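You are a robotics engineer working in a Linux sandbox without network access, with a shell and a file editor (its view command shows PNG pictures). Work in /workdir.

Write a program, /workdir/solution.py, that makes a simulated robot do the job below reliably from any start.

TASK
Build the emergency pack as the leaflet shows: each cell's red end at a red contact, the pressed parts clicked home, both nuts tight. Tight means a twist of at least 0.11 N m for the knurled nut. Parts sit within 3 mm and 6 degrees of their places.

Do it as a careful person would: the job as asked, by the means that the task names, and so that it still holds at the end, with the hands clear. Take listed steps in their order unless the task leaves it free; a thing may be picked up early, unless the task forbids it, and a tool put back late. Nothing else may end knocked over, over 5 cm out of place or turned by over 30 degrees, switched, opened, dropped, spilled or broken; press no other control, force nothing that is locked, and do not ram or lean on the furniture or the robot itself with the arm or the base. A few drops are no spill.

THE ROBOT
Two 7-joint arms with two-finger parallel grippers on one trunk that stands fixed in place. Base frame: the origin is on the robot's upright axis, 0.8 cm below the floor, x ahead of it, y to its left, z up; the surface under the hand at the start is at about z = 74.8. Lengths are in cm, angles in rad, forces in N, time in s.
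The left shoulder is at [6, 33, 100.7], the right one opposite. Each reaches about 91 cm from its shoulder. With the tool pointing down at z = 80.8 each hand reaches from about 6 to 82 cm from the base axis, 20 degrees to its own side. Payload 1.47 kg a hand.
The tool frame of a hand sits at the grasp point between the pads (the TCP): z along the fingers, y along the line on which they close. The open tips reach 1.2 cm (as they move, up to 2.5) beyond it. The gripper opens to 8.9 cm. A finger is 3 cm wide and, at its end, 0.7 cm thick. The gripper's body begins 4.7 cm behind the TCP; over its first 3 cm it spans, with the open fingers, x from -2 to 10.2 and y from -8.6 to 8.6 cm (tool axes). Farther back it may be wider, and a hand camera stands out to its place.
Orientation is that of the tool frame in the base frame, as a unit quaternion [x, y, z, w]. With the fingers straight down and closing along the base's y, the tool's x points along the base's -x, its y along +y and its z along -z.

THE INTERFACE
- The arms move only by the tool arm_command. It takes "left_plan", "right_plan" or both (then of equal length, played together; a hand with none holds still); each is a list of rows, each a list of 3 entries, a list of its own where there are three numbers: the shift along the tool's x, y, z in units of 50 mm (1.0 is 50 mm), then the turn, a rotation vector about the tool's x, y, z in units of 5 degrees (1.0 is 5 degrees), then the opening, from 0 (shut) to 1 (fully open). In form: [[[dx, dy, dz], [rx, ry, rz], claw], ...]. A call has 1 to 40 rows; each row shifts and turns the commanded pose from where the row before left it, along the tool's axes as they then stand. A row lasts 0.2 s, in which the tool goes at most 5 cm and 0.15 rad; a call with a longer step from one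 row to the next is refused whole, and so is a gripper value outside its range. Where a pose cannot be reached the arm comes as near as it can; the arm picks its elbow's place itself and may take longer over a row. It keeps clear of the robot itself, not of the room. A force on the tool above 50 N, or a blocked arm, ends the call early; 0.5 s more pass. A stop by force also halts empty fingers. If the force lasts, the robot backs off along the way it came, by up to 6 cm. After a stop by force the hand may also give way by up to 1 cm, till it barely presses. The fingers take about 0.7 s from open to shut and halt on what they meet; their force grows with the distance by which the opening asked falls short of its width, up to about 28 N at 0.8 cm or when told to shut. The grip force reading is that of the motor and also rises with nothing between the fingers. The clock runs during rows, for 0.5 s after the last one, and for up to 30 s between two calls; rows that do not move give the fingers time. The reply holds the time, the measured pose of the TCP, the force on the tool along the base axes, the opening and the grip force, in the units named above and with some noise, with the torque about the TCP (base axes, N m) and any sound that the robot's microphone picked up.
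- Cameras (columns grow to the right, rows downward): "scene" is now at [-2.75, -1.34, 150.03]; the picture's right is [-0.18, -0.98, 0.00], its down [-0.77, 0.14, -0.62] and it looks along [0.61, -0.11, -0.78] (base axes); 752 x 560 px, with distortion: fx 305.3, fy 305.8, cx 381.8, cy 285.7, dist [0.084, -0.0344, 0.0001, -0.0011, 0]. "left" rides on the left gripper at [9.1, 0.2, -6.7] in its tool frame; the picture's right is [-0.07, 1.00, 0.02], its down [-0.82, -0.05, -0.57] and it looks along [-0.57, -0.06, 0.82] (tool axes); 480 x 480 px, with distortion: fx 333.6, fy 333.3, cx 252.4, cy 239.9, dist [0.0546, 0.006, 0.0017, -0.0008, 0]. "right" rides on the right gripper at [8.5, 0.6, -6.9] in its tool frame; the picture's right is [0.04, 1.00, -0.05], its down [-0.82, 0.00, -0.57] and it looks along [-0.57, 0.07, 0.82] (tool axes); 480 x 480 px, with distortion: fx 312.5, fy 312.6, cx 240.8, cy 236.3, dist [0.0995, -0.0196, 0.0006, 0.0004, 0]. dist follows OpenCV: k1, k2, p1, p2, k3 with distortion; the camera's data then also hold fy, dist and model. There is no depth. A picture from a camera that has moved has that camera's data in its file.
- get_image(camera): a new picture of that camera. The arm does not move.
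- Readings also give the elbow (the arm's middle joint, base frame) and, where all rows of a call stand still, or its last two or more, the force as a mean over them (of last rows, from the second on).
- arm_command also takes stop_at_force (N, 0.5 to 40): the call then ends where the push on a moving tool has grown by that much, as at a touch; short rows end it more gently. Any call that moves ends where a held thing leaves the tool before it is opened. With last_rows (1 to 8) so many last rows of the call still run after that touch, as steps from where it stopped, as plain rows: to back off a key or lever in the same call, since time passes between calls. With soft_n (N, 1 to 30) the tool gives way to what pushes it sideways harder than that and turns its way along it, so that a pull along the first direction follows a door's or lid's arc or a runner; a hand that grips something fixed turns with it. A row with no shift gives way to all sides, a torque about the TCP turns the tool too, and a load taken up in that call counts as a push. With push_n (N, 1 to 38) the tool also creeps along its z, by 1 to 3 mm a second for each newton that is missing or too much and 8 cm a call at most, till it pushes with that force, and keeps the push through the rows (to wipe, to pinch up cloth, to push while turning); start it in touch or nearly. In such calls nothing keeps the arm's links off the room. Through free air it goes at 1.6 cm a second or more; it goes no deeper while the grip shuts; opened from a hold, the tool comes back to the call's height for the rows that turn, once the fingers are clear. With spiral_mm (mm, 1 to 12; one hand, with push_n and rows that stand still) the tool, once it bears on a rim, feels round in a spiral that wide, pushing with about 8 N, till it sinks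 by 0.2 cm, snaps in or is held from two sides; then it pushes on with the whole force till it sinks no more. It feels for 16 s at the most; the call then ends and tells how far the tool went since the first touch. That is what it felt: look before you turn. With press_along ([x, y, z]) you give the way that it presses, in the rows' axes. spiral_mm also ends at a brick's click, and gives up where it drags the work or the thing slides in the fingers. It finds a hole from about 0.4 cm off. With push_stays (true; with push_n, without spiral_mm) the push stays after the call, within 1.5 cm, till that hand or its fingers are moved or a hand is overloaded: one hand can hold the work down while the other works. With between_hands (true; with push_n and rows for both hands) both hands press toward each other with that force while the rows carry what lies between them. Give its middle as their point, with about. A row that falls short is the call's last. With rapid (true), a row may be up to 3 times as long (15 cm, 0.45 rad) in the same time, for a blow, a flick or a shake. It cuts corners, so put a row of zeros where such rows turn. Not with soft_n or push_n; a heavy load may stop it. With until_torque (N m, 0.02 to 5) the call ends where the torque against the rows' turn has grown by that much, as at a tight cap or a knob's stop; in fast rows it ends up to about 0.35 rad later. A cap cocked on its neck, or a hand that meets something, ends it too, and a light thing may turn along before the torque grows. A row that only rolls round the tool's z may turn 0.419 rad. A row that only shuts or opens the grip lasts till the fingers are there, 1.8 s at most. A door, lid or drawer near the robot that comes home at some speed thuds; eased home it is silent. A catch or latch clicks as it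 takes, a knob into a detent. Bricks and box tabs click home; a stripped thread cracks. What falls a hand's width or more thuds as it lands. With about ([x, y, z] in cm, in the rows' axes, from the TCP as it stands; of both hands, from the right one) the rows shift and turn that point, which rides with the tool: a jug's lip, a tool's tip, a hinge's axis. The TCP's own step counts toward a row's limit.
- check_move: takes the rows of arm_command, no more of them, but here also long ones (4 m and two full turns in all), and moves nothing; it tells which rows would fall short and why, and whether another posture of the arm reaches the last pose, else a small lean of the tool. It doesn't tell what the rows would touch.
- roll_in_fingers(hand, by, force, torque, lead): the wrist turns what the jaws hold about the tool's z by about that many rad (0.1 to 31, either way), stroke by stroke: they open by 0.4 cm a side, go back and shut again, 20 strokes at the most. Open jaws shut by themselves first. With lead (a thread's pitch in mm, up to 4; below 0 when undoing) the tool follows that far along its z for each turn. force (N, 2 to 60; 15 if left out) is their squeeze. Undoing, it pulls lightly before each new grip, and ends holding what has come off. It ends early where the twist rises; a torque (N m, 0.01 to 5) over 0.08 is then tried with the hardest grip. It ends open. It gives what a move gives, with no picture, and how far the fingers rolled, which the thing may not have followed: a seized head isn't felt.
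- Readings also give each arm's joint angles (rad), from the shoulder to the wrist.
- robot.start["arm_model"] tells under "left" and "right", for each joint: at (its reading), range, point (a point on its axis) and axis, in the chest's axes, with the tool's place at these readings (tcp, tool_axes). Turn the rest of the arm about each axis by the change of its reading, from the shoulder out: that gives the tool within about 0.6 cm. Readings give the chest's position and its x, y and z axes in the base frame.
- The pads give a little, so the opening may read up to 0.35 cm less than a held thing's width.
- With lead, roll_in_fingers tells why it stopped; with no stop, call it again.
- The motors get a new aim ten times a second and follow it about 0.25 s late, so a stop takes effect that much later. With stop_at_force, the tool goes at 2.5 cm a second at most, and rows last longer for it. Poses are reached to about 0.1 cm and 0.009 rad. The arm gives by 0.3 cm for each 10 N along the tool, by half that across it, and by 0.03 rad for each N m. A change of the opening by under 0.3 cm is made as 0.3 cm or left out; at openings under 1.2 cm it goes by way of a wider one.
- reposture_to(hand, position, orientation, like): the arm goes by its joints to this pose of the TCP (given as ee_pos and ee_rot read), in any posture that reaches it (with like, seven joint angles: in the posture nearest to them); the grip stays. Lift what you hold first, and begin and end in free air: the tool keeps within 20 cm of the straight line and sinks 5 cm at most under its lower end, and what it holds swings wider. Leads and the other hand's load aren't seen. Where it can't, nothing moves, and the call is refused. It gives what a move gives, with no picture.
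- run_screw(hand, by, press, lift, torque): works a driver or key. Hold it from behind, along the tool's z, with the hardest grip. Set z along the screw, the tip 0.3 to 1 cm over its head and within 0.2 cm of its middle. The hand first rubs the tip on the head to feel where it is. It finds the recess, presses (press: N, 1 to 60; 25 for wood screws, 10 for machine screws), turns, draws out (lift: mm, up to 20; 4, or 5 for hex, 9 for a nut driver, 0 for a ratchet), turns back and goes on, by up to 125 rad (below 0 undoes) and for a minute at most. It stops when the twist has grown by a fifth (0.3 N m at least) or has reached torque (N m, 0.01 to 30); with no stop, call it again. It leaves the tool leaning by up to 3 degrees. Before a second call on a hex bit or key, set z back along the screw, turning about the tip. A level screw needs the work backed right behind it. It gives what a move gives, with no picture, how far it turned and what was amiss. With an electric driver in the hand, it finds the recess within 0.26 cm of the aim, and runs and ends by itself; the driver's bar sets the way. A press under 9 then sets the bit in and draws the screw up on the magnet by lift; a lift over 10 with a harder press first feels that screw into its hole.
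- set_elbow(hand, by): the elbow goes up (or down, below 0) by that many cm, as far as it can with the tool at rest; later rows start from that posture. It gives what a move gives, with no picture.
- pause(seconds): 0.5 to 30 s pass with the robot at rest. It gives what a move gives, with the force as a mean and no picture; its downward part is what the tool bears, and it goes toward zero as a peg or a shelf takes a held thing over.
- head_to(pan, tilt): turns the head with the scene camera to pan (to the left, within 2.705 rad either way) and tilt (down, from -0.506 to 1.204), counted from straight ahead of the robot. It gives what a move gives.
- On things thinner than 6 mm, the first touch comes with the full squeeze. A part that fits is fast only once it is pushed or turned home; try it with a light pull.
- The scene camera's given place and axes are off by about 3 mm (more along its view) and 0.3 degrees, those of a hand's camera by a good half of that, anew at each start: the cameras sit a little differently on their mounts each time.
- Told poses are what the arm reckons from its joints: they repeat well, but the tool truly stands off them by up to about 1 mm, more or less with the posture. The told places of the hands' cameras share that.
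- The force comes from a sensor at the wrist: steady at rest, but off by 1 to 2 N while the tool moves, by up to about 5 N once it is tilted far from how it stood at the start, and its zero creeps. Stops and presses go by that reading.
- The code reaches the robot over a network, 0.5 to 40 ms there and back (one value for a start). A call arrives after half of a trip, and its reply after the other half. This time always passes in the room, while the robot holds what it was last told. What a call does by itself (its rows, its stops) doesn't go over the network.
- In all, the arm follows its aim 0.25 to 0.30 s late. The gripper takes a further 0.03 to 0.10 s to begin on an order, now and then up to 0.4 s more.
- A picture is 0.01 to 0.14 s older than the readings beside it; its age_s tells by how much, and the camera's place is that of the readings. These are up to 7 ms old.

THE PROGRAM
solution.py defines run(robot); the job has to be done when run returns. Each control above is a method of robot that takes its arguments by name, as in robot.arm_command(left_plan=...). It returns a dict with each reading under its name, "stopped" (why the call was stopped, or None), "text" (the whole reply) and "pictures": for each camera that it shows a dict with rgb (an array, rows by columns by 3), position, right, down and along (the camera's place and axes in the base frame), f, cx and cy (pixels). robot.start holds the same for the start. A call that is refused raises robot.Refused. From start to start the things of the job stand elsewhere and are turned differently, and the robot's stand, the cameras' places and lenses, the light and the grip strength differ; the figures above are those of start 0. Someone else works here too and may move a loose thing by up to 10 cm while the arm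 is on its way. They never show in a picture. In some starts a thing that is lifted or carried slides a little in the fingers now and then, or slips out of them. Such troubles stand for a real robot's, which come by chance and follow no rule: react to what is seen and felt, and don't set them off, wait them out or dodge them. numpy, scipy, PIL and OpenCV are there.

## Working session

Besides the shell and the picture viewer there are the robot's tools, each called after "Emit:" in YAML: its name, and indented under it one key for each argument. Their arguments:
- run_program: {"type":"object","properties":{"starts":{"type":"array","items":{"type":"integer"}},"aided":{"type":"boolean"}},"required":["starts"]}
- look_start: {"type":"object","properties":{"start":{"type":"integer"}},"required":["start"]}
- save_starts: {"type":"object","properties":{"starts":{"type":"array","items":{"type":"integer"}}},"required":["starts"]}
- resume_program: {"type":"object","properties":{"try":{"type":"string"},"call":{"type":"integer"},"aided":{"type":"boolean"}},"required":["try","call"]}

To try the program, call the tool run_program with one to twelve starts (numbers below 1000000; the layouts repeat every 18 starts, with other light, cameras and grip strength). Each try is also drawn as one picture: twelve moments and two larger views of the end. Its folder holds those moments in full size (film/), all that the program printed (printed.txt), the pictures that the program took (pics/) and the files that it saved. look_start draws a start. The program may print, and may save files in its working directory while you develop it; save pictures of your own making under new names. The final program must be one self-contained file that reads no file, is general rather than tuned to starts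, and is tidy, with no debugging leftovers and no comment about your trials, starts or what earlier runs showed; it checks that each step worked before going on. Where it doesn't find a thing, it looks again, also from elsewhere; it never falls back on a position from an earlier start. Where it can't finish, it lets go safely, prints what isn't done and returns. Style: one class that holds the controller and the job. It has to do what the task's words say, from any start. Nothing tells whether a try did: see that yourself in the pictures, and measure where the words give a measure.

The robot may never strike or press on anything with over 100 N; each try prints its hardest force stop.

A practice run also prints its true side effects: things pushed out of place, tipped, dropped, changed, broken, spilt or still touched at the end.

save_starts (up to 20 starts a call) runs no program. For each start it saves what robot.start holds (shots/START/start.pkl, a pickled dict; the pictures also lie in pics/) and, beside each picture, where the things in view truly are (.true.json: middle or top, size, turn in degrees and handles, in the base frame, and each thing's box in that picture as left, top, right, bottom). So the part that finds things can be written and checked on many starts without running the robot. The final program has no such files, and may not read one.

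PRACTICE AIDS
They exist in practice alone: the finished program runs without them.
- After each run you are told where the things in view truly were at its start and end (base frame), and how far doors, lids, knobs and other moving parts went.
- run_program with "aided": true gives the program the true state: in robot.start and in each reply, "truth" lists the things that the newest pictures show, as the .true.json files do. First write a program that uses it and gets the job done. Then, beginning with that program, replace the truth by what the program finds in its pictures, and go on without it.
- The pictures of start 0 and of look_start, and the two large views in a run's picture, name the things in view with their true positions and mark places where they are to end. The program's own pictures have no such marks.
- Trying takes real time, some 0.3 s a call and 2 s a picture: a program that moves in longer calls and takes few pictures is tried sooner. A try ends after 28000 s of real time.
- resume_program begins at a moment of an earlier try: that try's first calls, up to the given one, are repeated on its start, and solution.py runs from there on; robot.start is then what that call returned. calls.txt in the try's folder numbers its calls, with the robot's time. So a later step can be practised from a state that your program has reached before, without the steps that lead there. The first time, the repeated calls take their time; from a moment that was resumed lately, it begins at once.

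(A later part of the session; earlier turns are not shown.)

```bash
cd /workdir && ls && cat src/a_head.py
```

```text
__pycache__
c1.py
c2.py
cam.py
dev
dv.py
ed.py
fing.py
g1.py
g2.py
g3.py
meas.py
mk.sh
mont.py
pics
pr.sh
runs
shots
sm.py
solution.py
src
start0
t1.py
t2.py
t3.py
t4.py
t5.py
tools_truth.py
v
vis.py
"""Builds the emergency pack in the order of its leaflet.

The hand cameras find each part by matching a model of it to colours and edges. A part is taken from above, felt into
its seat and pressed till it clicks; the nuts are run down to a set twist. A part that lies on its side or out of
straight reach is first stood on a free spot of the table.

Lengths are in cm, forces in N. A pose is a 4 x 4 matrix in the base frame unless it is said otherwise. The frame of a
part lies in the middle of its foot; the x of the chassis points to its green end.
"""
from functools import cache
from itertools import product
from types import SimpleNamespace as Record

import cv2
import numpy as np
from numpy.linalg import inv, norm
from scipy.spatial.transform import Rotation


# ---------------------------------------------------------------------------------------------------------- geometry

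UP = np.array([0.0, 0.0, 1.0])


def frame(position=(0, 0, 0), axes=np.eye(3)):
    pose = np.eye(4)
    pose[:3, :3], pose[:3, 3] = axes, position
    return pose


def rotation(vector):
    return cv2.Rodrigues(np.array(vector, float))[0]


def rotation_vector(axes):
    return Rotation.from_matrix(axes).as_rotvec()


def squared_up(axes):
    """The rotation nearest to axes that were rounded."""
    u, _, v = np.linalg.svd(axes)
    return u @ v


def shift(x=0.0, y=0.0, z=0.0):
    return frame((x, y, z))


def turn(axis, degrees):
    return frame(axes=rotation(np.eye(3)["xyz".index(axis)] * np.radians(degrees)))


def carry(pose, points):
    return np.asarray(points, float) @ pose[:3, :3].T + pose[:3, 3]


def spun(places, yaws):
    """Level poses at these places, turned by these angles (rad)."""
    poses = np.tile(np.eye(4), (len(places), 1, 1))
    poses[:, 0, 0] = poses[:, 1, 1] = np.cos(yaws)
    poses[:, 1, 0], poses[:, 0, 1] = np.sin(yaws), -np.sin(yaws)
    poses[:, :3, 3] = places
    return poses


def angle(a, b):
    """Degrees between two unit vectors."""
    return np.degrees(np.arccos(np.clip(np.dot(a, b), -1, 1)))


def near(a, b, apart, degrees, point=(0, 0, 0)):
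    """Whether two poses agree within a distance, taken at one of their points, and an angle."""
    return (norm(carry(a, point) - carry(b, point)) < apart
            and norm(rotation_vector(a[:3, :3].T @ b[:3, :3])) < np.radians(degrees))


def levelled(pose, pivot):
    """The pose turned about one of its points so that its steepest axis stands upright."""
    steepest = pose[:3, abs(pose[2, :3]).argmax()]
    across = np.cross(steepest * np.sign(steepest[2]), UP)
    axes = rotation(across * np.arcsin(norm(across)) / (norm(across) + 1e-12)) @ pose[:3, :3]
    return frame(carry(pose, pivot), axes) @ frame(-pivot)


def stand(pose, point):
    """The level frame at a point of a pose, turned like its flattest axis."""
    x, y = pose[:2, abs(pose[2, :3]).round(1).argmin()]
    return spun([carry(pose, point)], np.arctan2(y, x))[0]


def lowest(shape, pose):
    return carry(pose, shape.points)[:, 2].min()


def ramp(value, zero, one):
    return np.clip((value - zero) / (one - zero), 0, 1)


def box(length, width, foot, top, x=0.0, y=0.0):
    """A convex solid, given by the corners of its two end faces."""
    return np.array([[(x + a * length / 2, y + b * width / 2, z) for a, b in ((-1, -1), (1, -1), (1, 1), (-1, 1))]
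                     for z in (foot, top)])


def rod(radius, foot, top, x=0.0, y=0.0):
    around = np.linspace(0, 2 * np.pi, 24 if radius > 0.55 else 12, endpoint=False)
    return np.array([[(x + radius * np.cos(a), y + radius * np.sin(a), z) for a in around] for z in (foot, top)])


def wire(solids, spacing):
    """Points along all edges of these solids."""
    ends = [pair for low, high in solids
            for pair in zip([*low, *high, *low], [*np.roll(low, 1, 0), *np.roll(high, 1, 0), *high])]
    return np.concatenate([np.linspace(a, b, int(norm(b - a) / spacing) + 1, endpoint=False) for a, b in ends])


def faces(solid):
    """The outward planes of a solid: its sides, then its two ends."""
    low, high = solid
    end = np.cross(low[1] - low[0], low[2] - low[1])
    normals = np.r_[np.cross(np.roll(low, -1, 0) - low, high - low), [end, end]]
    points = np.r_[low, [low[0], high[0]]]
    normals *= (np.sign(((points - solid.mean((0, 1))) * normals).sum(1)) / norm(normals, axis=1))[:, None]
    return np.c_[normals, -(normals * points).sum(1)]


def body(solids):
    planes = [faces(solid) for solid in solids]
    return Record(planes=np.concatenate(planes), starts=np.cumsum([0] + [len(p) for p in planes[:-1]]))


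def distance(solids, points):
    """How far each point is outside a body, at least."""
    return np.maximum.reduceat(points @ solids.planes[:, :3].T + solids.planes[:, 3], solids.starts, axis=1).min(1)


def hidden(solids, points, eye):
    """Which points a body hides from the eye."""
    near = points @ solids.planes[:, :3].T + solids.planes[:, 3] + 0.005
    far = solids.planes[:, :3] @ eye + solids.planes[:, 3] + 0.005
    crossing = near / (near - far + 1e-12)
    enters = np.maximum.reduceat(np.where(near > 0, np.where(far > 0, 2, crossing), 0), solids.starts, axis=1)
    leaves = np.minimum.reduceat(np.where((near <= 0) & (far > 0), crossing, 1), solids.starts, axis=1)
    return (enters < leaves).any(1)


def model(pieces, spacing=0.2):
    """Samples along the edges of coloured solids, each with the normals of the two faces that meet there."""
    rows = []
    for colour, solid in pieces:
        (low, high), normals = solid, faces(solid)[:, :3]
        n = len(low)
        margin = np.clip(np.median(np.ptp(solid, axis=(0, 1))) / 5, 0.25, 1.5)
        channel = COLOURS.index(colour) if colour else -1
        for i, j in zip(range(n), np.roll(range(n), -1)):
            for a, b, other in ((low[i], low[j], n), (high[i], high[j], n + 1), (low[j], high[j], j)):
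                count = max(1, int(norm(b - a) / spacing))
                rows += [np.r_[a + (b - a) * (k + 0.5) / count, (b - a) / count, normals[i], normals[other],
                               n < 8 or other >= n, channel, margin] for k in range(count)]
    rows = np.random.default_rng(0).permutation(rows)
    channel = rows[:, 13].astype(int)
    return Record(pieces=pieces, body=body([solid for _, solid in pieces]), points=rows[:, :3], steps=rows[:, 3:6],
                  normals=(rows[:, 6:9], rows[:, 9:12]), sharp=rows[:, 12] > 0, channel=channel, margin=rows[:, 14],
                  few=np.concatenate([np.flatnonzero(channel == c)[:200] for c in range(len(COLOURS))]))


# ---------------------------------------------------------------------------------------------------------- the pack

HUES = {"red": (-8, 17), "orange": (22, 9), "yellow": (52, 13), "green": (130, 22), "blue": (213, 19),
        "purple": (267, 26)}                    # middle and half width, degrees
COLOURS = [*HUES, "white", "black"]
KINDRED = (("red", "orange", "yellow"), ("green",), ("blue", "purple"), ("white", "black", None))
TABLE_RGB = np.array([110.0, 140.0, 120.0], np.float32)
FOUND, SURE = 0.4, 0.58                         # the scores that a match needs from afar and from close by
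FIRM_PUSH = 40                                  # the most that a part gets to make it click
JIG_HEIGHT = 0.6
UPRIGHT, ON_SIDE, ON_END, ON_HEAD = np.eye(4), turn("y", 90), turn("x", 90), turn("x", 180)


def part(pieces, hold, size, tip, repeats, lead, seated=0.35, push=FIRM_PUSH, marks=(), rests=(UPRIGHT,)):
    """What is known of a kind of part.

    pieces: its coloured solids, the main one first. hold, size: the middle and the size of what the fingers take.
    tip: the height of the finger tips over its foot. repeats: the turn after which it looks the same, 0 if round.
    lead: how high over its seat it is still free; seated: how high over it, at most, once it has found its way in.
    marks: spots on its faces as (middle, normal, radius, how much paler as a log ratio). rests: the ways it can lie.
    """
    return Record(model=model(pieces), hold=np.array(hold, float), size=np.array(size), tip=tip, repeats=repeats,
                  lead=lead, seated=seated, push=push, marks=marks, rests=rests)


def fixture(pieces, spacing, repeats=360):
    return Record(model=model(pieces, spacing), repeats=repeats, marks=(), rests=(UPRIGHT,))


def terminal(colour, length, screws):
    return part([(colour, box(1.3, length, 0, 1.5))], (0, 0, 0.75), (1.3, length, 1.5), tip=0.6, repeats=180, lead=1.2,
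                marks=[((0, y, 1.5), UP, 0.29, 0.25) for y in screws], rests=(UPRIGHT, ON_SIDE, ON_END, ON_HEAD))


def lying(solid):
    return solid[..., [2, 0, 1]]


CHASSIS = [("white", box(35.7, 7.85, -0.6, 0)), (None, box(32.2, 4.6, 0, 0.5)),
           ("orange", box(1.3, 2.7, 0.5, 0.8, -12.8)), ("green", box(1.3, 1.9, 0.5, 0.8, 12.8)),
           *[("black", box(2.5, 1.2, 0, 0.4, x, y)) for x in (-9.75, 9.75) for y in (-2.9, 2.9)],
           *[("black", box(1.2, 3, 0, 0.4, x)) for x in (-16.7, 16.7)],
           *[(None, rod(*stud, x)) for stud in ((0.5, 0.5, 2.6), (0.24, 2.6, 4)) for x in (-14.9, 14.9)],
           *[(None, box(0.8, 3.4, 0.5, 0.8, x)) for x in (-9.8, -5)],
           *[(None, box(0.2, 1.4, 0.5, 2.4, x)) for x in (-3.8, 3.4)],
           *[("red", box(0.2, 1.4, 0.5, 2.4, x)) for x in (3, 10.2)],
           *[(None, box(0.6, 0.3, 0.5, 1.8, x, y)) for x in (-2.8, 2, 4.4, 9.2) for y in (-1.08, 1.08)],
           *[(None, box(0.6, 1.86, 0.5, 0.8, x)) for x in (-2.8, 2, 4.4, 9.2)]]

KINDS = {
    "chassis": fixture(CHASSIS, 0.3),
    "leaflet": fixture([("white", np.array([[(x, 0, 0), (x, 15, 26), (x, 15, 25), (x, 0.5, 0)] for x in (-21, 21)]))],
                       1),
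    "tray": fixture([("black", box(9, 8, 0, 0.4))], 0.4, repeats=180),
    "hood": part([("white", box(23.2, 4.6, 0, 3)), (None, rod(0.23, 3, 3.7))], (0, 0, 1.5), (23.2, 4.6, 3), tip=1.3,
                 repeats=180, lead=2.8, seated=0.45, marks=[((0, 0, 3.3), UP, 0.3, -0.25)]),
    "cover": part([("blue", box(4.4, 4.6, 0, 2.4)), (None, box(4, 4.2, -0.01, 0))], (0, 0, 1.2), (4.4, 4.6, 2.4), tip=0.9, repeats=360, lead=3.4,
                  seated=0.3, push=6, marks=[((1, 0, 2.4), UP, 0.33, -1.0), ((2.2, 0, 1.1), (1, 0, 0), 0.5, -0.4)],
                  rests=(UPRIGHT, ON_SIDE, inv(ON_SIDE), ON_END, inv(ON_END), ON_HEAD)),
    "board": part([("blue", box(5.8, 3.4, 0, 0.16)), ("yellow", box(1.87, 2.17, 0.16, 1.62, -0.75, 0.2)),
                   (None, rod(0.3, 0.16, 0.88, -2.4, 1))], (-0.3, 0.2, 1), (1.95, 2.2, 1.3), tip=0.5, repeats=360,
                  lead=1.3),
    "cell": part([("purple", lying(rod(0.9, -3.25, 1.9, 0, 0.9))), ("red", lying(rod(0.9, 1.9, 3.1, 0, 0.9)))],
                 (0, 0, 0.9), (6.5, 1.8, 1.8), tip=0.3, repeats=360, lead=2, seated=1.1),
    "mains terminal": terminal("orange", 2.7, (-0.8, 0, 0.8)),
    "lamp terminal": terminal("green", 1.9, (-0.4, 0.4)),
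    "fuse": part([("red", box(1, 2, 0, 1.5))], (0.04, 0, 0.75), (1, 2, 1.5), tip=0.7, repeats=180, lead=1.9,
                 marks=[mark for y in (-0.46, 0.46) for mark in (((0, y, 1.5), UP, 0.3, 0.25), ((0, y, 0), -UP, 0.17, -0.2))],
                 rests=(UPRIGHT, ON_SIDE, ON_END, ON_HEAD)),
    "button": part([("yellow", rod(0.78, 0, 1.2))], (0, 0, 0.6), (1.6, 1.6, 1.2), tip=0.3, repeats=0, lead=1.3,
                   seated=0.4, marks=[((0, 0, 0), -UP, 0.25, -0.3)], rests=(UPRIGHT, ON_SIDE, ON_HEAD)),
    "nut": part([("black", rod(1.12, 1, 2.2)), (None, rod(0.63, 0, 1))], (0, 0, 1.6), (2.2, 2.2, 1.2), tip=0.95,
                repeats=0, lead=1.7, seated=0.75, push=0, marks=[((0, 0, 2.2), UP, 0.26, -0.25), ((0, 0, 0), -UP, 0.26, -0.25)],
                rests=(UPRIGHT, ON_SIDE, ON_HEAD)),
}
SEARCH_ORDER = ["hood", "cover", "board", "cell", "mains terminal", "fuse", "button", "lamp terminal", "nut"]

# The leaflet's steps: each part with its seat in the frame of the chassis.
STEPS = [("board", shift(-7.4, 0, 0.8)), ("fuse", shift(-5.6, 0.4, 0.96)),
         ("cell", shift(-0.42, 0, 0.92)), ("cell", shift(6.78, 0, 0.92)),
         ("mains terminal", shift(-12.8, 0, 0.8)), ("lamp terminal", shift(12.8, 0, 0.8)),
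         ("hood", shift(0, 0, 0.5)), ("button", shift(0, 0, 3.5)),
         ("cover", shift(-13.9, 0, 0.5) @ turn("z", 180)), ("cover", shift(13.9, 0, 0.5)),
         ("nut", shift(-14.9, 0, 2.9)), ("nut", shift(14.9, 0, 2.9))]
NUT_TWIST = 0.17                                # N m
NUT_PITCH = 0.8                                 # mm
BENCH = ((-60, 60), (-36, 44))                  # the table round the jig; a wall stands at its right end
WALLS = [box(20, 200, -9, 99, 69), box(200, 20, -9, 99, 0, 54), box(40, 200, -9, 22, -84)]    # the last: the next table
LEAFLET_ROOM = np.array([[(x, -1.5, -1), (x, 14.5, 27.5), (x, 17, 27.5), (x, 21, -1)] for x in (-21.9, 21.9)])
ROUGH_TABLE_HEIGHT = 74.4                       # where the search for the jig begins

# --------------------------------------------------------------------------------------------------------- the robot

HANDS = ("left", "right")
FULL_OPENING = 8.9
DOWN = turn("y", 180)
WRIST, WRIST_OFFSET, ARM_LENGTH = shift(z=-24.7), 7.6, 65.2
HOVER = 5                                       # how high over a grip the hand stops to look
GAPES = (1.8, 0.8)                              # how much wider than a part the fingers come down
LEANS = (0, 10, -10, 22, -22, 34, -34, 48, -48, 62, -62)    # degrees
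TIPPING = 0.8                                   # the share of a quarter turn after which a part falls the rest
AROUND = ((-5, 0), (-3, 0), (0, 4), (0, -4), (4, 0))    # where a second view of a part is taken from
PROBES = ((0, 0), (0.09, 0), (-0.09, 0), (0, 0.14), (0, -0.14), (0.18, 0), (-0.18, 0),
          *product((0.15, -0.15), repeat=2), (0.29, 0), (-0.29, 0), (0, 0.29), (0, -0.29))
TUCKED = (-0.1, 0, 2.25, 0, 1)                  # joints 2 to 6 with the hand drawn in and high
PARKED = {"left": shift(40, 38, 106) @ turn("z", 120) @ DOWN, "right": shift(40, -29, 106) @ turn("z", -120) @ DOWN}
SURVEY_LINES = (("right", -30), ("left", 38), ("left", 3))
PALM = [box(6.2, 9, -12, -4.3), box(10.8, 9, -14, -7.4), box(9, 6, -11, -4.3, 6.5)]    # body, its back, the camera


def tip_depth(opening):
    """How far the finger tips reach beyond the TCP."""
    return np.sqrt(5.5 ** 2 - ((opening - 1.9) / 2) ** 2) - 3


def fingers(opening):
    """Pads, ribs and knuckles in the frame of the tool."""
    tip = tip_depth(opening)
    layers = ((3.1, 0.75, 4, 0), (1.9, 1.5, 4, 0.6), (3.2, 2.6, 5, 3), (3.2, 6.1 - 0.18 * opening, 9, 5))
    return [box(width, thickness, tip - back, tip - front, 0, side * (opening + thickness) / 2)
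            for side in (-1, 1) for width, thickness, back, front in layers]


@cache
def hand_points(opening):
    return np.r_[wire(fingers(opening), 0.5), wire(PALM, 1.5)]


class PackBuilder:
    """Sees, plans and moves; a step that goes wrong raises RuntimeError and is taken up anew."""
```

```bash
cd /workdir && cat src/b_move.py src/c_see.py
```

```text
    def __init__(self, robot):
        self.robot, self.readings = robot, dict(robot.start)
        self.random = np.random.default_rng(0)
        self.arms = {hand: self.make_arm(hand) for hand in HANDS}
        self.table = ROUGH_TABLE_HEIGHT
        self.chassis = self.leaflet = self.tray = None
        self.loose, self.mounted = [], []
        self.clicks = self.overviews = 0

    def make_arm(self, hand):
        start, told = self.robot.start, self.robot.start["arm_model"][hand]
        chest = frame(start["chest position"], squared_up(np.transpose(start["chest axes"])))
        axes = np.array(told["axis"]) @ chest[:3, :3].T
        return Record(angles=np.array(told["at"]), limits=np.transpose(told["range"]), points=carry(chest, told["point"]),
                      axes=axes / norm(axes, axis=1)[:, None],
                      tool=chest @ frame(told["tcp"], squared_up(np.transpose(told["tool_axes"]))),
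                      camera_mount=inv(self.pose(hand)) @ self.camera_pose(start["pictures"][hand]),
                      camera_error=np.eye(4), gains=None, aim=self.pose(hand), claw=1.0, load=None)

    def pose(self, hand):
        return frame(self.readings[f"{hand}_ee_pos"], Rotation.from_quat(self.readings[f"{hand}_ee_rot"]).as_matrix())

    def opening(self, hand):
        return self.readings[f"{hand}_gripper_width"]

    def force(self, hand):
        return np.array(self.readings[f"{hand}_wrist_force"])

    def joints(self, hand):
        return np.array(self.readings[f"{hand}_joint angles"])

    # ------------------------------------------------------------------------------------------------ reach and room

    def forward(self, hand, posture):
        """The tool's pose in a posture, and a point on the axis of each joint with its direction."""
        arm, moved, points, axes = self.arms[hand], np.eye(4), [], []
        for point, axis, change in zip(arm.points, arm.axes, posture - arm.angles):
            points.append(carry(moved, point))
            axes.append(moved[:3, :3] @ axis)
            spin = rotation(axis * change)
            moved = moved @ frame(point - spin @ point, spin)
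        return moved @ arm.tool, np.array(points), np.array(axes)

    def outward(self, hand, pose):
        """The level line from the shoulder to a pose."""
        return (pose[:3, 3] - self.arms[hand].points[0]) * [1, 1, 0]

    def posture(self, hand, pose, seed=None):
        """Joint angles that reach a pose with the elbow on top, or None."""
        arm, free = self.arms[hand], [0, 1, 3, 4, 5, 6]
        x, y, z = carry(inv(pose @ WRIST), arm.points[0])
        if not 15 < np.hypot(np.hypot(x, y) - WRIST_OFFSET, z) < ARM_LENGTH:
            return None
        if seed is None:
            x, y, _ = self.outward(hand, pose @ WRIST)
            seed = np.array([np.arctan2(y, x) * arm.axes[0, 2], 0.5, 0, 1.8, 0, 1.3, 0])
            tool, _, axes = self.forward(hand, seed)
            seed[6] = np.arctan2(np.cross(tool[:3, 1], pose[:3, 1]) @ axes[6], tool[:3, 1] @ pose[:3, 1])
        posture = seed.copy()
        for _ in range(50):
            tool, points, axes = self.forward(hand, posture)
            miss = np.r_[pose[:3, 3] - tool[:3, 3], 30 * rotation_vector(pose[:3, :3] @ tool[:3, :3].T)]
            if norm(miss) < 0.02:
                posture = (posture + np.pi) % (2 * np.pi) - np.pi
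                return posture if np.min([posture - arm.limits[0], arm.limits[1] - posture]) > 0.17 else None
            effect = np.c_[np.cross(axes, tool[:3, 3] - points), 30 * axes][free]
            step = np.linalg.solve(effect @ effect.T + (0.5 + norm(miss)) * np.eye(6), effect @ miss)
            posture[free] += step * min(1, 0.5 / abs(step).max())
            posture[3] = np.clip(posture[3], 0.5, 2.95)
        return None

    def pack_pieces(self):
        return CHASSIS + [(colour, carry(seat, solid)) for name, seat in self.mounted
                          for colour, solid in KINDS[name].model.pieces]

    def obstacles(self, apart_from=None, floor=-0.25, pack=True):
        """All that is in the way, with the table's top taken as that much higher."""
        things = [thing for thing in (*self.loose, self.tray) if thing and thing is not apart_from]
        solids = [carry(thing.pose, solid) for thing in things for _, solid in KINDS[thing.name].model.pieces]
        solids += [carry(self.chassis, solid) for solid in WALLS + [solid for _, solid in self.pack_pieces() if pack]]
        return body([*solids, carry(self.leaflet.pose, LEAFLET_ROOM), box(400, 400, 0, self.table + floor)])

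    def clearance(self, hand, posture, points, obstacles):
        """The room left round the arm and round these points of the tool's frame."""
        tool, joints, _ = self.forward(hand, posture)
        links = np.array([joints[3], (joints[3] + joints[5]) / 2, joints[5], carry(tool, (0, 0, -24)), joints[6]])
        return min(distance(obstacles, carry(tool, points)).min(), (distance(obstacles, links) - (10, 7, 7, 6, 5)).min())

    # -------------------------------------------------------------------------------------------------------- moving

    def order(self, hand, aim, control, /, **arguments):
        """Calls a control that takes the hand to its aim; returns why it stopped short, if it did."""
        arm = self.arms[hand]
        try:
            reply = control(**arguments)
        except self.robot.Refused as refusal:
            raise RuntimeError(f"a move was refused: {refusal}") from None
        self.readings.update(reply)
        self.clicks += any(line.startswith("heard") and "snap" in line for line in reply["text"].splitlines())
        arm.aim = self.pose(hand) if reply["stopped"] or aim is None else aim
        if arm.load and self.opening(hand) < 0.6:
            arm.load = None
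            raise RuntimeError("it slipped out of the fingers")
        return reply["stopped"]

    def play(self, hand, aim, step, still, **options):
        """Rows along the straight line to the aim, then some that stand still."""
        arm = self.arms[hand]
        way, twist = carry(inv(arm.aim), aim[:3, 3]), rotation_vector(arm.aim[:3, :3].T @ aim[:3, :3])
        count = min(int(max(norm(way) / step, norm(twist) / 0.1)) + 1, 40 - still)
        rows = [[(way @ rotation(twist * k / count) / count / 5).tolist(), (np.degrees(twist) / count / 5).tolist(),
                 arm.claw] for k in range(count)] + [[[0, 0, 0], [0, 0, 0], arm.claw]] * still
        return self.order(hand, aim, self.robot.arm_command, **{f"{hand}_plan": rows}, **options)

    def glide(self, hand, aim, step=2.0, still=0):
        if stopped := self.play(hand, aim, step, still):
            raise RuntimeError(stopped)

    def feel(self, hand, aim, step=0.1, force=3):
        """Moves gently toward the aim; tells whether something was touched on the way."""
        arm = self.arms[hand]
        way = aim[:3, 3] - arm.aim[:3, 3]
        touched = self.play(hand, aim, step, 0, stop_at_force=force)
        arm.aim = frame(way * ((arm.aim[:3, 3] - aim[:3, 3]) @ way) / (way @ way + 1e-9)) @ aim
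        return bool(touched)

    def set_fingers(self, hand, opening):
        self.arms[hand].claw = min(float(opening) / FULL_OPENING, 1.0)
        self.glide(hand, self.arms[hand].aim, still=1)

    def swing(self, hand, posture):
        """Goes by the joints to a posture, in legs that stay close to a straight line."""
        here = self.joints(hand)
        for leg in np.linspace(here, posture, int(abs(posture - here)[:6].max() / 1.1) + 2)[1:]:
            aim = self.forward(hand, leg)[0]
            if stopped := self.order(hand, aim, self.robot.reposture_to, hand=hand, position=aim[:3, 3].tolist(),
                                     orientation=Rotation.from_matrix(aim[:3, :3]).as_quat().tolist(), like=leg.tolist()):
                raise RuntimeError(stopped)

    def free_air(self, hand):
        """A measure of the room that a posture leaves round the arm and its load, above anything that lies loose."""
        load, points = self.arms[hand].load, hand_points(round(self.opening(hand), 1))[::2]
        if load:
            points = np.r_[points, carry(inv(load.grip), KINDS[load.thing.name].model.points[:200])]
        obstacles = self.obstacles(load and load.thing, floor=3.2)
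        return lambda posture: self.clearance(hand, posture, points, obstacles)

    def route(self, hand, goal, heights):
        """Postures for a clear way from above the hand to above the goal, at the lowest of these heights that has one."""
        room = self.free_air(hand)
        for height, tuck in product(heights, (False, True)):
            ends = []
            for pose, seed in ((self.arms[hand].aim, self.joints(hand)), (goal, self.posture(hand, goal))):
                rise = max(self.table + height - pose[2, 3], 0)
                ends.append(self.posture(hand, frame(rise * (UP - self.outward(hand, pose) / 300)) @ pose, seed))
            if any(end is None for end in ends) or (tuck and not height):
                continue
            stations = [ends[0], *(np.r_[end[0], TUCKED, end[6]] for end in ends if tuck), ends[1]]
            least = min(1.0, room(ends[0]) - 0.05, room(ends[1]) - 0.05)
            if all(room(posture) > least for a, b in zip(stations, stations[1:])
                   for posture in np.linspace(a, b, int(abs(b - a) @ (20, 20, 10, 15, 8, 8, 4)) + 2)):
                return stations
        raise RuntimeError("there is no clear way for the arm")

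    def travel(self, hand, goal):
        """Takes one hand to a pose in free air, after the other has made room."""
        other, = set(HANDS) - {hand}
        if goal is not PARKED[hand] and not near(self.arms[other].aim, PARKED[other], 3, 10):
            self.travel(other, PARKED[other])
        if self.leaflet is None:
            self.swing(hand, self.posture(hand, goal))
        else:
            short = near(self.arms[hand].aim, goal, 9, 20)
            first, *stations = self.route(hand, goal, (0, 11, 15, 21, 29)[not short:])
            if not near(self.arms[hand].aim, self.forward(hand, first)[0], 0.5, 2):
                self.glide(hand, self.forward(hand, first)[0])
            if not (short and near(self.forward(hand, stations[0])[0], goal, 0.5, 2) and abs(stations[0] - first).max() < 0.6):
                for posture in stations:
                    self.swing(hand, posture)
        self.glide(hand, goal, still=2)

    # ------------------------------------------------------------------------------------------------------ pictures

    def look(self, hand):
        return self.make_view(hand, self.robot.get_image(camera=hand)["pictures"][hand])

    @staticmethod
    def camera_pose(picture):
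        return frame(picture["position"], squared_up(np.array([picture[k] for k in ("right", "down", "along")]).T))

    def make_view(self, hand, picture):
        """A picture with its camera, the pixels that the fingers leave free, and how much each is of each colour."""
        arm, told = self.arms[hand], self.camera_pose(picture)
        view = Record(hand=hand, picture=picture, told=told, camera=told @ arm.camera_error, tool=told @ inv(arm.camera_mount),
                      focal=np.array([picture["f"], picture["fy"]]), centre=np.array([picture["cx"], picture["cy"]]),
                      lens=np.array(picture["dist"], float), opening=self.opening(hand),
                      image=cv2.GaussianBlur(picture["rgb"].astype(np.float32), (0, 0), 0.6))
        view.free = np.zeros(view.image.shape[:2], bool)
        view.free[3:-3, 3:-3] = True
        for finger in fingers(view.opening):
            view.free &= ~self.shadow(view, carry(view.tool, finger), 4)
        if arm.gains is None:
            table = [(x, y, ROUGH_TABLE_HEIGHT) for x in range(34, 64) for y in range(-44, 45)]
            row, column = self.pixels(view, table)
            arm.gains = TABLE_RGB / np.median(view.image[row, column][view.free[row, column]], axis=0)
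        view.colours = self.colour_maps(view.image * arm.gains + 2)
        return view

    @staticmethod
    def colour_maps(image):
        def chroma(rgb):
            return (rgb @ np.array([1, -0.5 + 0.866j, -0.5 - 0.866j], np.complex64)) / rgb.max(-1)

        tint, brightness = chroma(image), image.mean(2)
        hue, strength, unlike_table = np.degrees(np.angle(tint)), abs(tint), abs(tint - chroma(TABLE_RGB))
        brightness /= np.percentile(brightness[unlike_table <= max(0.05, np.percentile(unlike_table, 5))], 60)
        maps = [ramp(abs((hue - middle + 180) % 360 - 180), half + 7, half)
                * (ramp(strength, 0.22, 0.3) if name == "green" else ramp(strength, 0.13, 0.25))
                for name, (middle, half) in HUES.items()]
        grey = ramp(unlike_table, 0.05, 0.11) * ramp(strength, 0.27, 0.2)
        black = np.maximum(grey * ramp(brightness, 1.3, 1.05), ramp(brightness, 0.65, 0.45) * ramp(strength, 0.45, 0.35))
        return np.stack([*maps, grey * ramp(brightness, 0.55, 0.85), black], axis=-1)

    @staticmethod
    def project(view, points):
        local = (np.asarray(points, float) - view.camera[:3, 3]) @ view.camera[:3, :3]
        x, y = (np.clip(local[..., k] / np.maximum(local[..., 2], 0.1), -20, 20) for k in (0, 1))
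        k1, k2, p1, p2, k3 = view.lens
        r = np.minimum(x * x + y * y, 1.5)
        scale = 1 + r * (k1 + r * (k2 + r * k3)) + 2 * (p1 * y + p2 * x)
        return np.stack([x * scale + p2 * r, y * scale + p1 * r], axis=-1) * view.focal + view.centre

    def pixels(self, view, points):
        """Rows and columns of points; what is out of sight falls on the border."""
        at = np.clip(self.project(view, points) + 0.5, 0, np.array(view.free.shape[::-1]) - 1).astype(int)
        return at[..., 1], at[..., 0]

    @staticmethod
    def sample(image, at):
        at = at.astype(np.float32)
        return cv2.remap(image, at[..., 0], at[..., 1], cv2.INTER_LINEAR, borderMode=cv2.BORDER_REPLICATE)

    def shadow(self, view, solid, border):
        """The pixels that a solid covers, and a border round them."""
        hull = cv2.convexHull(np.round(self.project(view, wire([solid], 1))).astype(np.int32))
        mask = cv2.fillConvexPoly(np.zeros(view.free.shape, np.uint8), hull, 1)
        return cv2.polylines(mask, [hull], True, 1, 2 * border) > 0

    def without(self, views, pose, pieces):
        """Copies of the views in which these pieces, at a pose, have lost their colours and those like them."""
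        copies = [Record(**{**vars(view), "colours": view.colours.copy()}) for view in views]
        for view, (colour, solid) in product(copies, pieces):
            kin = next((family for family in KINDRED if colour in family), COLOURS)
            view.colours[self.shadow(view, carry(pose, solid), 3)] *= [name not in kin for name in COLOURS]
        return copies

    def find_edges(self, view, points, steps, reach):
        """For each edge sample: pixels to the likeliest edge across it, its weight, and pixels per cm of shift."""
        at = self.project(view, points)
        along = self.project(view, points + steps / 2) - self.project(view, points - steps / 2)
        length = norm(along, axis=1) + 1e-9
        across = along[:, ::-1] * [1, -1] / length[:, None]
        offsets = np.arange(-reach - 1, reach + 1.1, 0.5)
        line = at[:, None] + offsets[:, None] * across[:, None]
        profile = sum(self.sample(view.image, line + k * along[:, None] / 3) for k in (-1, 0, 1)) / 3
        slope = norm(profile[:, 2:] - profile[:, :-2], axis=2)
        before, here, after, offsets = slope[:, :-2], slope[:, 1:-1], slope[:, 2:], offsets[2:-2]
        peaks = np.where((here >= before) & (here > after), np.sqrt(here) / (1 + (1.2 * offsets / reach) ** 2), 0)
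        best = np.arange(len(points)), peaks.argmax(1)
        found = peaks[best] > 0
        fraction = 0.25 * (after - before)[best] / np.maximum((2 * here - before - after)[best], 1e-3)
        share = np.minimum(length, 6) / 6
        gain = np.stack([((self.project(view, points + 0.01 * axis) - at) * across).sum(1) for axis in np.eye(3)], 1)
        return Record(offset=offsets[best[1]] + fraction * found, share=share, across=across, gain=gain / 0.01,
                      weight=share * found * ramp(here[best], 2, 8))

    @staticmethod
    def finger_edges(view):
        """Samples along the edges of the finger pads that a hand's camera sees."""
        lines = [((-1.1, 0.008, -0.17), (1.1, 0.008, -0.17), 12), ((-1.463, 0.008, -3.2), (-1.463, 0.008, -0.5), 16),
                 ((1.491, 0.37, -0.179), (1.491, 0.63, -0.179), 5), ((1.579, 0.705, -1.2), (1.579, 0.705, -0.4), 8)]
        steps = np.concatenate([np.tile(np.subtract(b, a) / n, (n, 1)) for a, b, n in lines])
        points = np.concatenate([np.linspace(a, b, n, endpoint=False) for a, b, n in lines]) + steps / 2
        points += (0, view.opening / 2, tip_depth(view.opening))
        mirror = [1, -1, 1]
        return carry(view.tool, np.r_[points, points * mirror]), np.r_[steps, steps * mirror] @ view.tool[:3, :3].T

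    def calibrate(self, hand, views):
        """Finds how the camera truly sits on the hand, from where it sees the fingers."""
        first = views[0]
        points, steps = self.finger_edges(first)
        across = self.find_edges(first, points, steps, 2).across
        grey = cv2.GaussianBlur(np.log(first.image.mean(2) + 10), (0, 0), 1.5)
        slopes = np.dstack([cv2.Sobel(grey, -1, 1, 0), cv2.Sobel(grey, -1, 0, 1)])
        shifts = np.array(list(product(np.arange(-0.6, 0.61, 0.06), repeat=3)))
        seen = self.sample(slopes, self.project(first, points - (shifts @ first.camera[:3, :3].T)[:, None]))
        error = np.r_[shifts[abs((seen * across).sum(2)).sum(1).argmax()], 0, 0, 0]
        prior = np.repeat([0.17, np.radians(0.17)], 3) ** -2
        for reach in (4, 3, 2, 2, 2):
            matrix, vector = np.diag(prior), -prior * error
            for view in views:
                view.camera = view.told @ frame(error[:3], rotation(error[3:]))
                points, steps = self.finger_edges(view)
                edges, axes = self.find_edges(view, points, steps, reach), view.camera[:3, :3]
                inside = (abs(self.project(view, points) - view.centre) < view.centre.min() - 15).all(1)
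                weight = inside * edges.weight / (1 + (4 * edges.offset / reach) ** 2) / 0.2 ** 2
                effect = -np.c_[edges.gain @ axes, np.cross(points - view.camera[:3, 3], edges.gain) @ axes]
                matrix += effect.T @ (effect * weight[:, None])
                vector += effect.T @ (weight * edges.offset)
            error = error + np.linalg.solve(matrix, vector)
        self.arms[hand].camera_error = frame(error[:3], rotation(error[3:]))

    # ------------------------------------------------------------------------------------------------ finding things

    def model_edges(self, shape, pose, view, reach):
        """The edges found near those that the view should show of a model, or None if it shows none."""
        eye = carry(inv(pose), view.camera[:3, 3])
        a, b = (((eye - shape.points) * normals).sum(1) > 0 for normals in shape.normals)
        shown = np.flatnonzero(((a != b) | (a & shape.sharp)) & view.free[self.pixels(view, carry(pose, shape.points))])
        shown = shown[~hidden(shape.body, shape.points[shown], eye)]
        if not len(shown):
            return None
        points = carry(pose, shape.points[shown])
        edges = self.find_edges(view, points, shape.steps[shown] @ pose[:3, :3].T, reach)
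        edges.points = points
        return edges

    def refine(self, shape, pose, views, slack, axes=np.eye(3), expected=None, reaches=(5, 4, 3, 2, 2)):
        """Fits a pose to the edges in the views; also returns the share of the model's edges that they bear out.

        slack: how far it may lie from the expected pose along (cm) and about (degrees) the given axes.
        """
        expected = pose if expected is None else expected
        prior = np.r_[slack[:3], np.radians(slack[3:])] ** -2
        middle = shape.points.mean(0)
        for reach in reaches:
            pivot = carry(pose, middle)
            back = np.r_[(carry(expected, middle) - pivot) @ axes,
                         rotation_vector(expected[:3, :3] @ pose[:3, :3].T) @ axes]
            matrix, vector, met, total = np.diag(prior), prior * back, 0, 1
            for edges in filter(None, (self.model_edges(shape, pose, view, reach) for view in views)):
                weight = edges.weight / (1 + (3 * edges.offset / reach) ** 2) ** 2 / 0.5 ** 2
                effect = np.c_[edges.gain @ axes, np.cross(edges.points - pivot, edges.gain) @ axes]
                matrix += effect.T @ (effect * weight[:, None])
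                vector += effect.T @ (weight * edges.offset)
                met += edges.weight @ ramp(abs(edges.offset), 1.5, 0.5)
                total += edges.share.sum()
            step = np.linalg.solve(matrix, vector)
            pose = frame(pivot + axes @ step[:3], rotation(axes @ step[3:])) @ frame(-pivot) @ pose
        return pose, met / total

    def outline_scores(self, shape, poses, views, inset):
        """For each pose: how well the model's colours lie inside its outline and not outside it, from 0 to 1."""
        points, channel = shape.points[shape.few], shape.channel[shape.few]
        a, b = (normals[shape.few] for normals in shape.normals)
        outward = (a + b) * (np.minimum(inset, 1.2 * shape.margin[shape.few]) / norm(a + b, axis=1))[:, None]
        groups, group = np.unique(channel, return_inverse=True)
        gain, seen, whole = np.zeros((3, len(poses) * len(groups)))
        for view in views:
            near = np.flatnonzero((abs(self.project(view, poses[:, :3, 3]) - view.centre) < 1.7 * view.centre).all(1))
            axes, places = poses[near, :3, :3], poses[near, :3, 3]
            eyes = np.einsum("nji,nj->ni", axes, view.camera[:3, 3] - places)
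            n, m = np.nonzero((eyes @ a.T > (points * a).sum(1)) != (eyes @ b.T > (points * b).sum(1)))
            inner, outer = (self.pixels(view, np.einsum("nij,nj->ni", axes[n], rim[m]) + places[n])
                            for rim in (points - outward, points + outward))
            free = view.free[inner] & view.free[outer]
            contrast = view.colours[(*inner, channel[m])] - view.colours[(*outer, channel[m])]
            slot = near[n] * len(groups) + group[m]
            gain += np.bincount(slot, contrast * free, len(gain))
            seen += np.bincount(slot, free, len(gain))
            whole = np.maximum(whole, np.bincount(slot, None, len(gain)))
        return (gain / np.maximum(seen, 0.5 * whole + 1)).reshape(len(poses), -1).mean(1)

    def mark_score(self, kind, pose, views):
        """Above 0 where the marks that should show at this pose do, below 0 where they are missing."""
        ring = np.array([(np.cos(a), np.sin(a)) for a in np.linspace(0, 2 * np.pi, 16, endpoint=False)])
        gain, total = 0, 0.3
        for (middle, normal, radius, contrast), view in product(kind.marks, views):
            sight = view.camera[:3, 3] - carry(pose, middle)
            flat = ring @ np.linalg.svd([normal])[2][1:]
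            rings = carry(pose, [middle + 0.6 * radius * flat, middle + 1.45 * radius * flat])
            weight = ramp(sight @ pose[:3, :3] @ normal / norm(sight), 0.15, 0.5)
            weight *= view.free[self.pixels(view, rings)].all()
            shades = self.sample(view.image, self.project(view, rings))
            inner, outer = np.log((shades.min(2) if contrast > 0 else shades.max(2)) + 10)
            gain += weight * (2 * ramp(inner.mean() - np.median(outer), 0, contrast) - 1)
            total += weight
        return gain / total

    def guesses(self, kind, views, area, height):
        """Poses wherever a kind's main colour shows in the area, in each way it can lie and turned every way."""
        colour, solid = kind.model.pieces[0]
        middle, margin = solid.mean((0, 1)), kind.model.margin.max()
        origin, ranges = area
        grid = carry(origin, list(product(*(np.arange(low, high, 1.4 * margin) for low, high in ranges), [0])))
        poses = []
        for rest in kind.rests:
            grid[:, 2] = height + carry(rest, middle)[2] - carry(rest, kind.model.points)[:, 2].min()
            shade, seen = np.zeros((2, len(grid)))
            for view in views:
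                at = self.pixels(view, grid)
                shade += view.colours[(*at, COLOURS.index(colour))] * view.free[at]
                seen += view.free[at]
            shade /= seen + 0.1
            places = grid[[k for k in np.argsort(-shade)[:400] if shade[k] > 0.3]]
            span = np.radians(kind.repeats if abs(rest[2, 2]) > 0.5 else 360)
            yaws = np.linspace(0, span, int(span * np.ptp(solid, axis=(0, 1)).max() / 3 / margin) + 1, endpoint=False)
            poses.append(spun(np.repeat(places, len(yaws), 0), np.tile(yaws, len(places))) @ rest @ frame(-middle))
        return np.concatenate(poses)

    @staticmethod
    def alike(kind, pose, others, apart, degrees):
        """Which of the other poses show the same as this one, within a distance and an angle."""
        middle = kind.model.points.mean(0)
        same = norm(others[..., :3, :3] @ middle + others[..., :3, 3] - carry(pose, middle), axis=-1) < apart
        heading = others[..., :3, 0] @ pose[:3, 0]
        heading = {0: 1, 180: abs(heading), 360: heading}[kind.repeats]
        return same & (np.minimum(heading, others[..., :3, 2] @ pose[:3, 2]) > np.cos(np.radians(degrees)))

    def best_few(self, kind, poses, scores, count, within):
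        chosen, scores, least = [], scores.copy(), scores.max() - within
        while len(chosen) < count and scores.max() > least:
            chosen.append(scores.argmax())
            scores[self.alike(kind, poses[chosen[-1]], poses, 3 * kind.model.margin.max(), 35)] = -9
        return poses[chosen]

    def find(self, name, views, area, height, doubt=0.005, belief=None):
        """The best match of a kind on a surface of that height, or None. The area is a frame with x and y ranges."""
        kind = KINDS[name]
        shape, margin = kind.model, kind.model.margin.max()
        poses = self.guesses(kind, views, area, height)
        if not len(poses):
            return None
        batches = np.array_split(poses, len(poses) // 1500 + 1)
        scores = np.concatenate([self.outline_scores(shape, batch, views, 2) for batch in batches])
        poses = self.best_few(kind, poses, scores, 20, 0.3)
        middle, length, tries = shape.points.mean(0), np.ptp(shape.points, axis=0).max(), 50
        for spread in np.geomspace(0.6 * margin, 0.04, 4 + int(4 * margin)):
            noise = self.random.normal(size=(len(poses) * tries, 4)) * spread * [1, 1, doubt, 3 / length]
            noise[::tries] = 0
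            trials = np.repeat(poses, tries, 0)
            pivots = trials[:, :3, :3] @ middle + trials[:, :3, 3]
            trials[:, :3, 3] -= pivots
            trials = spun(pivots + noise[:, :3], noise[:, 3]) @ trials
            scores = self.outline_scores(shape, trials, views, 0.08 + 2 * spread).reshape(-1, tries)
            poses, scores = trials[np.arange(len(poses)) * tries + scores.argmax(1)], scores.max(1)

        def match(pose, above=0.0):
            sight = carry(pose, middle) - eye
            pose = frame(sight * (height + above - lowest(shape, pose)) / sight[2] * (doubt < 1)) @ pose
            thing = self.judge(name, *self.refine(shape, pose, views, (1, 1, doubt, 0.05, 0.05, 10)), views)
            thing.above = above
            thing.merit += 0.05 * (belief is not None and self.alike(kind, belief, thing.pose, 5, 30)) - 0.03 * (above > 0)
            return thing

        def best(things):
            return max(things, key=lambda thing: thing.merit)

        poses = self.best_few(kind, poses, scores, 8, 0.2)
        eye = min((view.camera[:3, 3] for view in views), key=lambda eye: norm(eye - poses[0, :3, 3]))
        thing = best(map(match, poses))
        for _ in range(2):
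            thing = best([thing, *(match(thing.pose, above) for above in (0, 0.25, 0.5, 0.8, 1.1, 1.5))])
            others = self.lookalikes(kind, thing.pose)
            scores = self.outline_scores(shape, others, views, 0.3)
            nudged = [shift(x, y) @ thing.pose for x, y in product((-0.15, 0.15), repeat=2)]
            thing = best([thing, *(match(pose, thing.above) for pose in [*others[scores > scores.max() - 0.3], *nudged])])
        return thing

    @staticmethod
    def lookalikes(kind, pose):
        """All ways in which a thing could lie with its middle and its edges where they are at this pose."""
        middle = kind.model.pieces[0][1].mean((0, 1))
        return np.array([stand(pose, middle) @ turn("z", yaw) @ rest @ frame(-middle)
                         for rest in kind.rests for yaw in (0, 90, 180, 270)])

    def judge(self, name, pose, support, views):
        """A thing at a pose, with a score from 0 to 1 for how well the views bear it out."""
        score = (self.outline_scores(KINDS[name].model, pose[None], views, 0.22)[0] + support) / 2
        marks = self.mark_score(KINDS[name], pose, views)
        return Record(name=name, pose=pose, score=score, merit=score + 0.2 * marks + 0.04 * pose[2, 2])
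```

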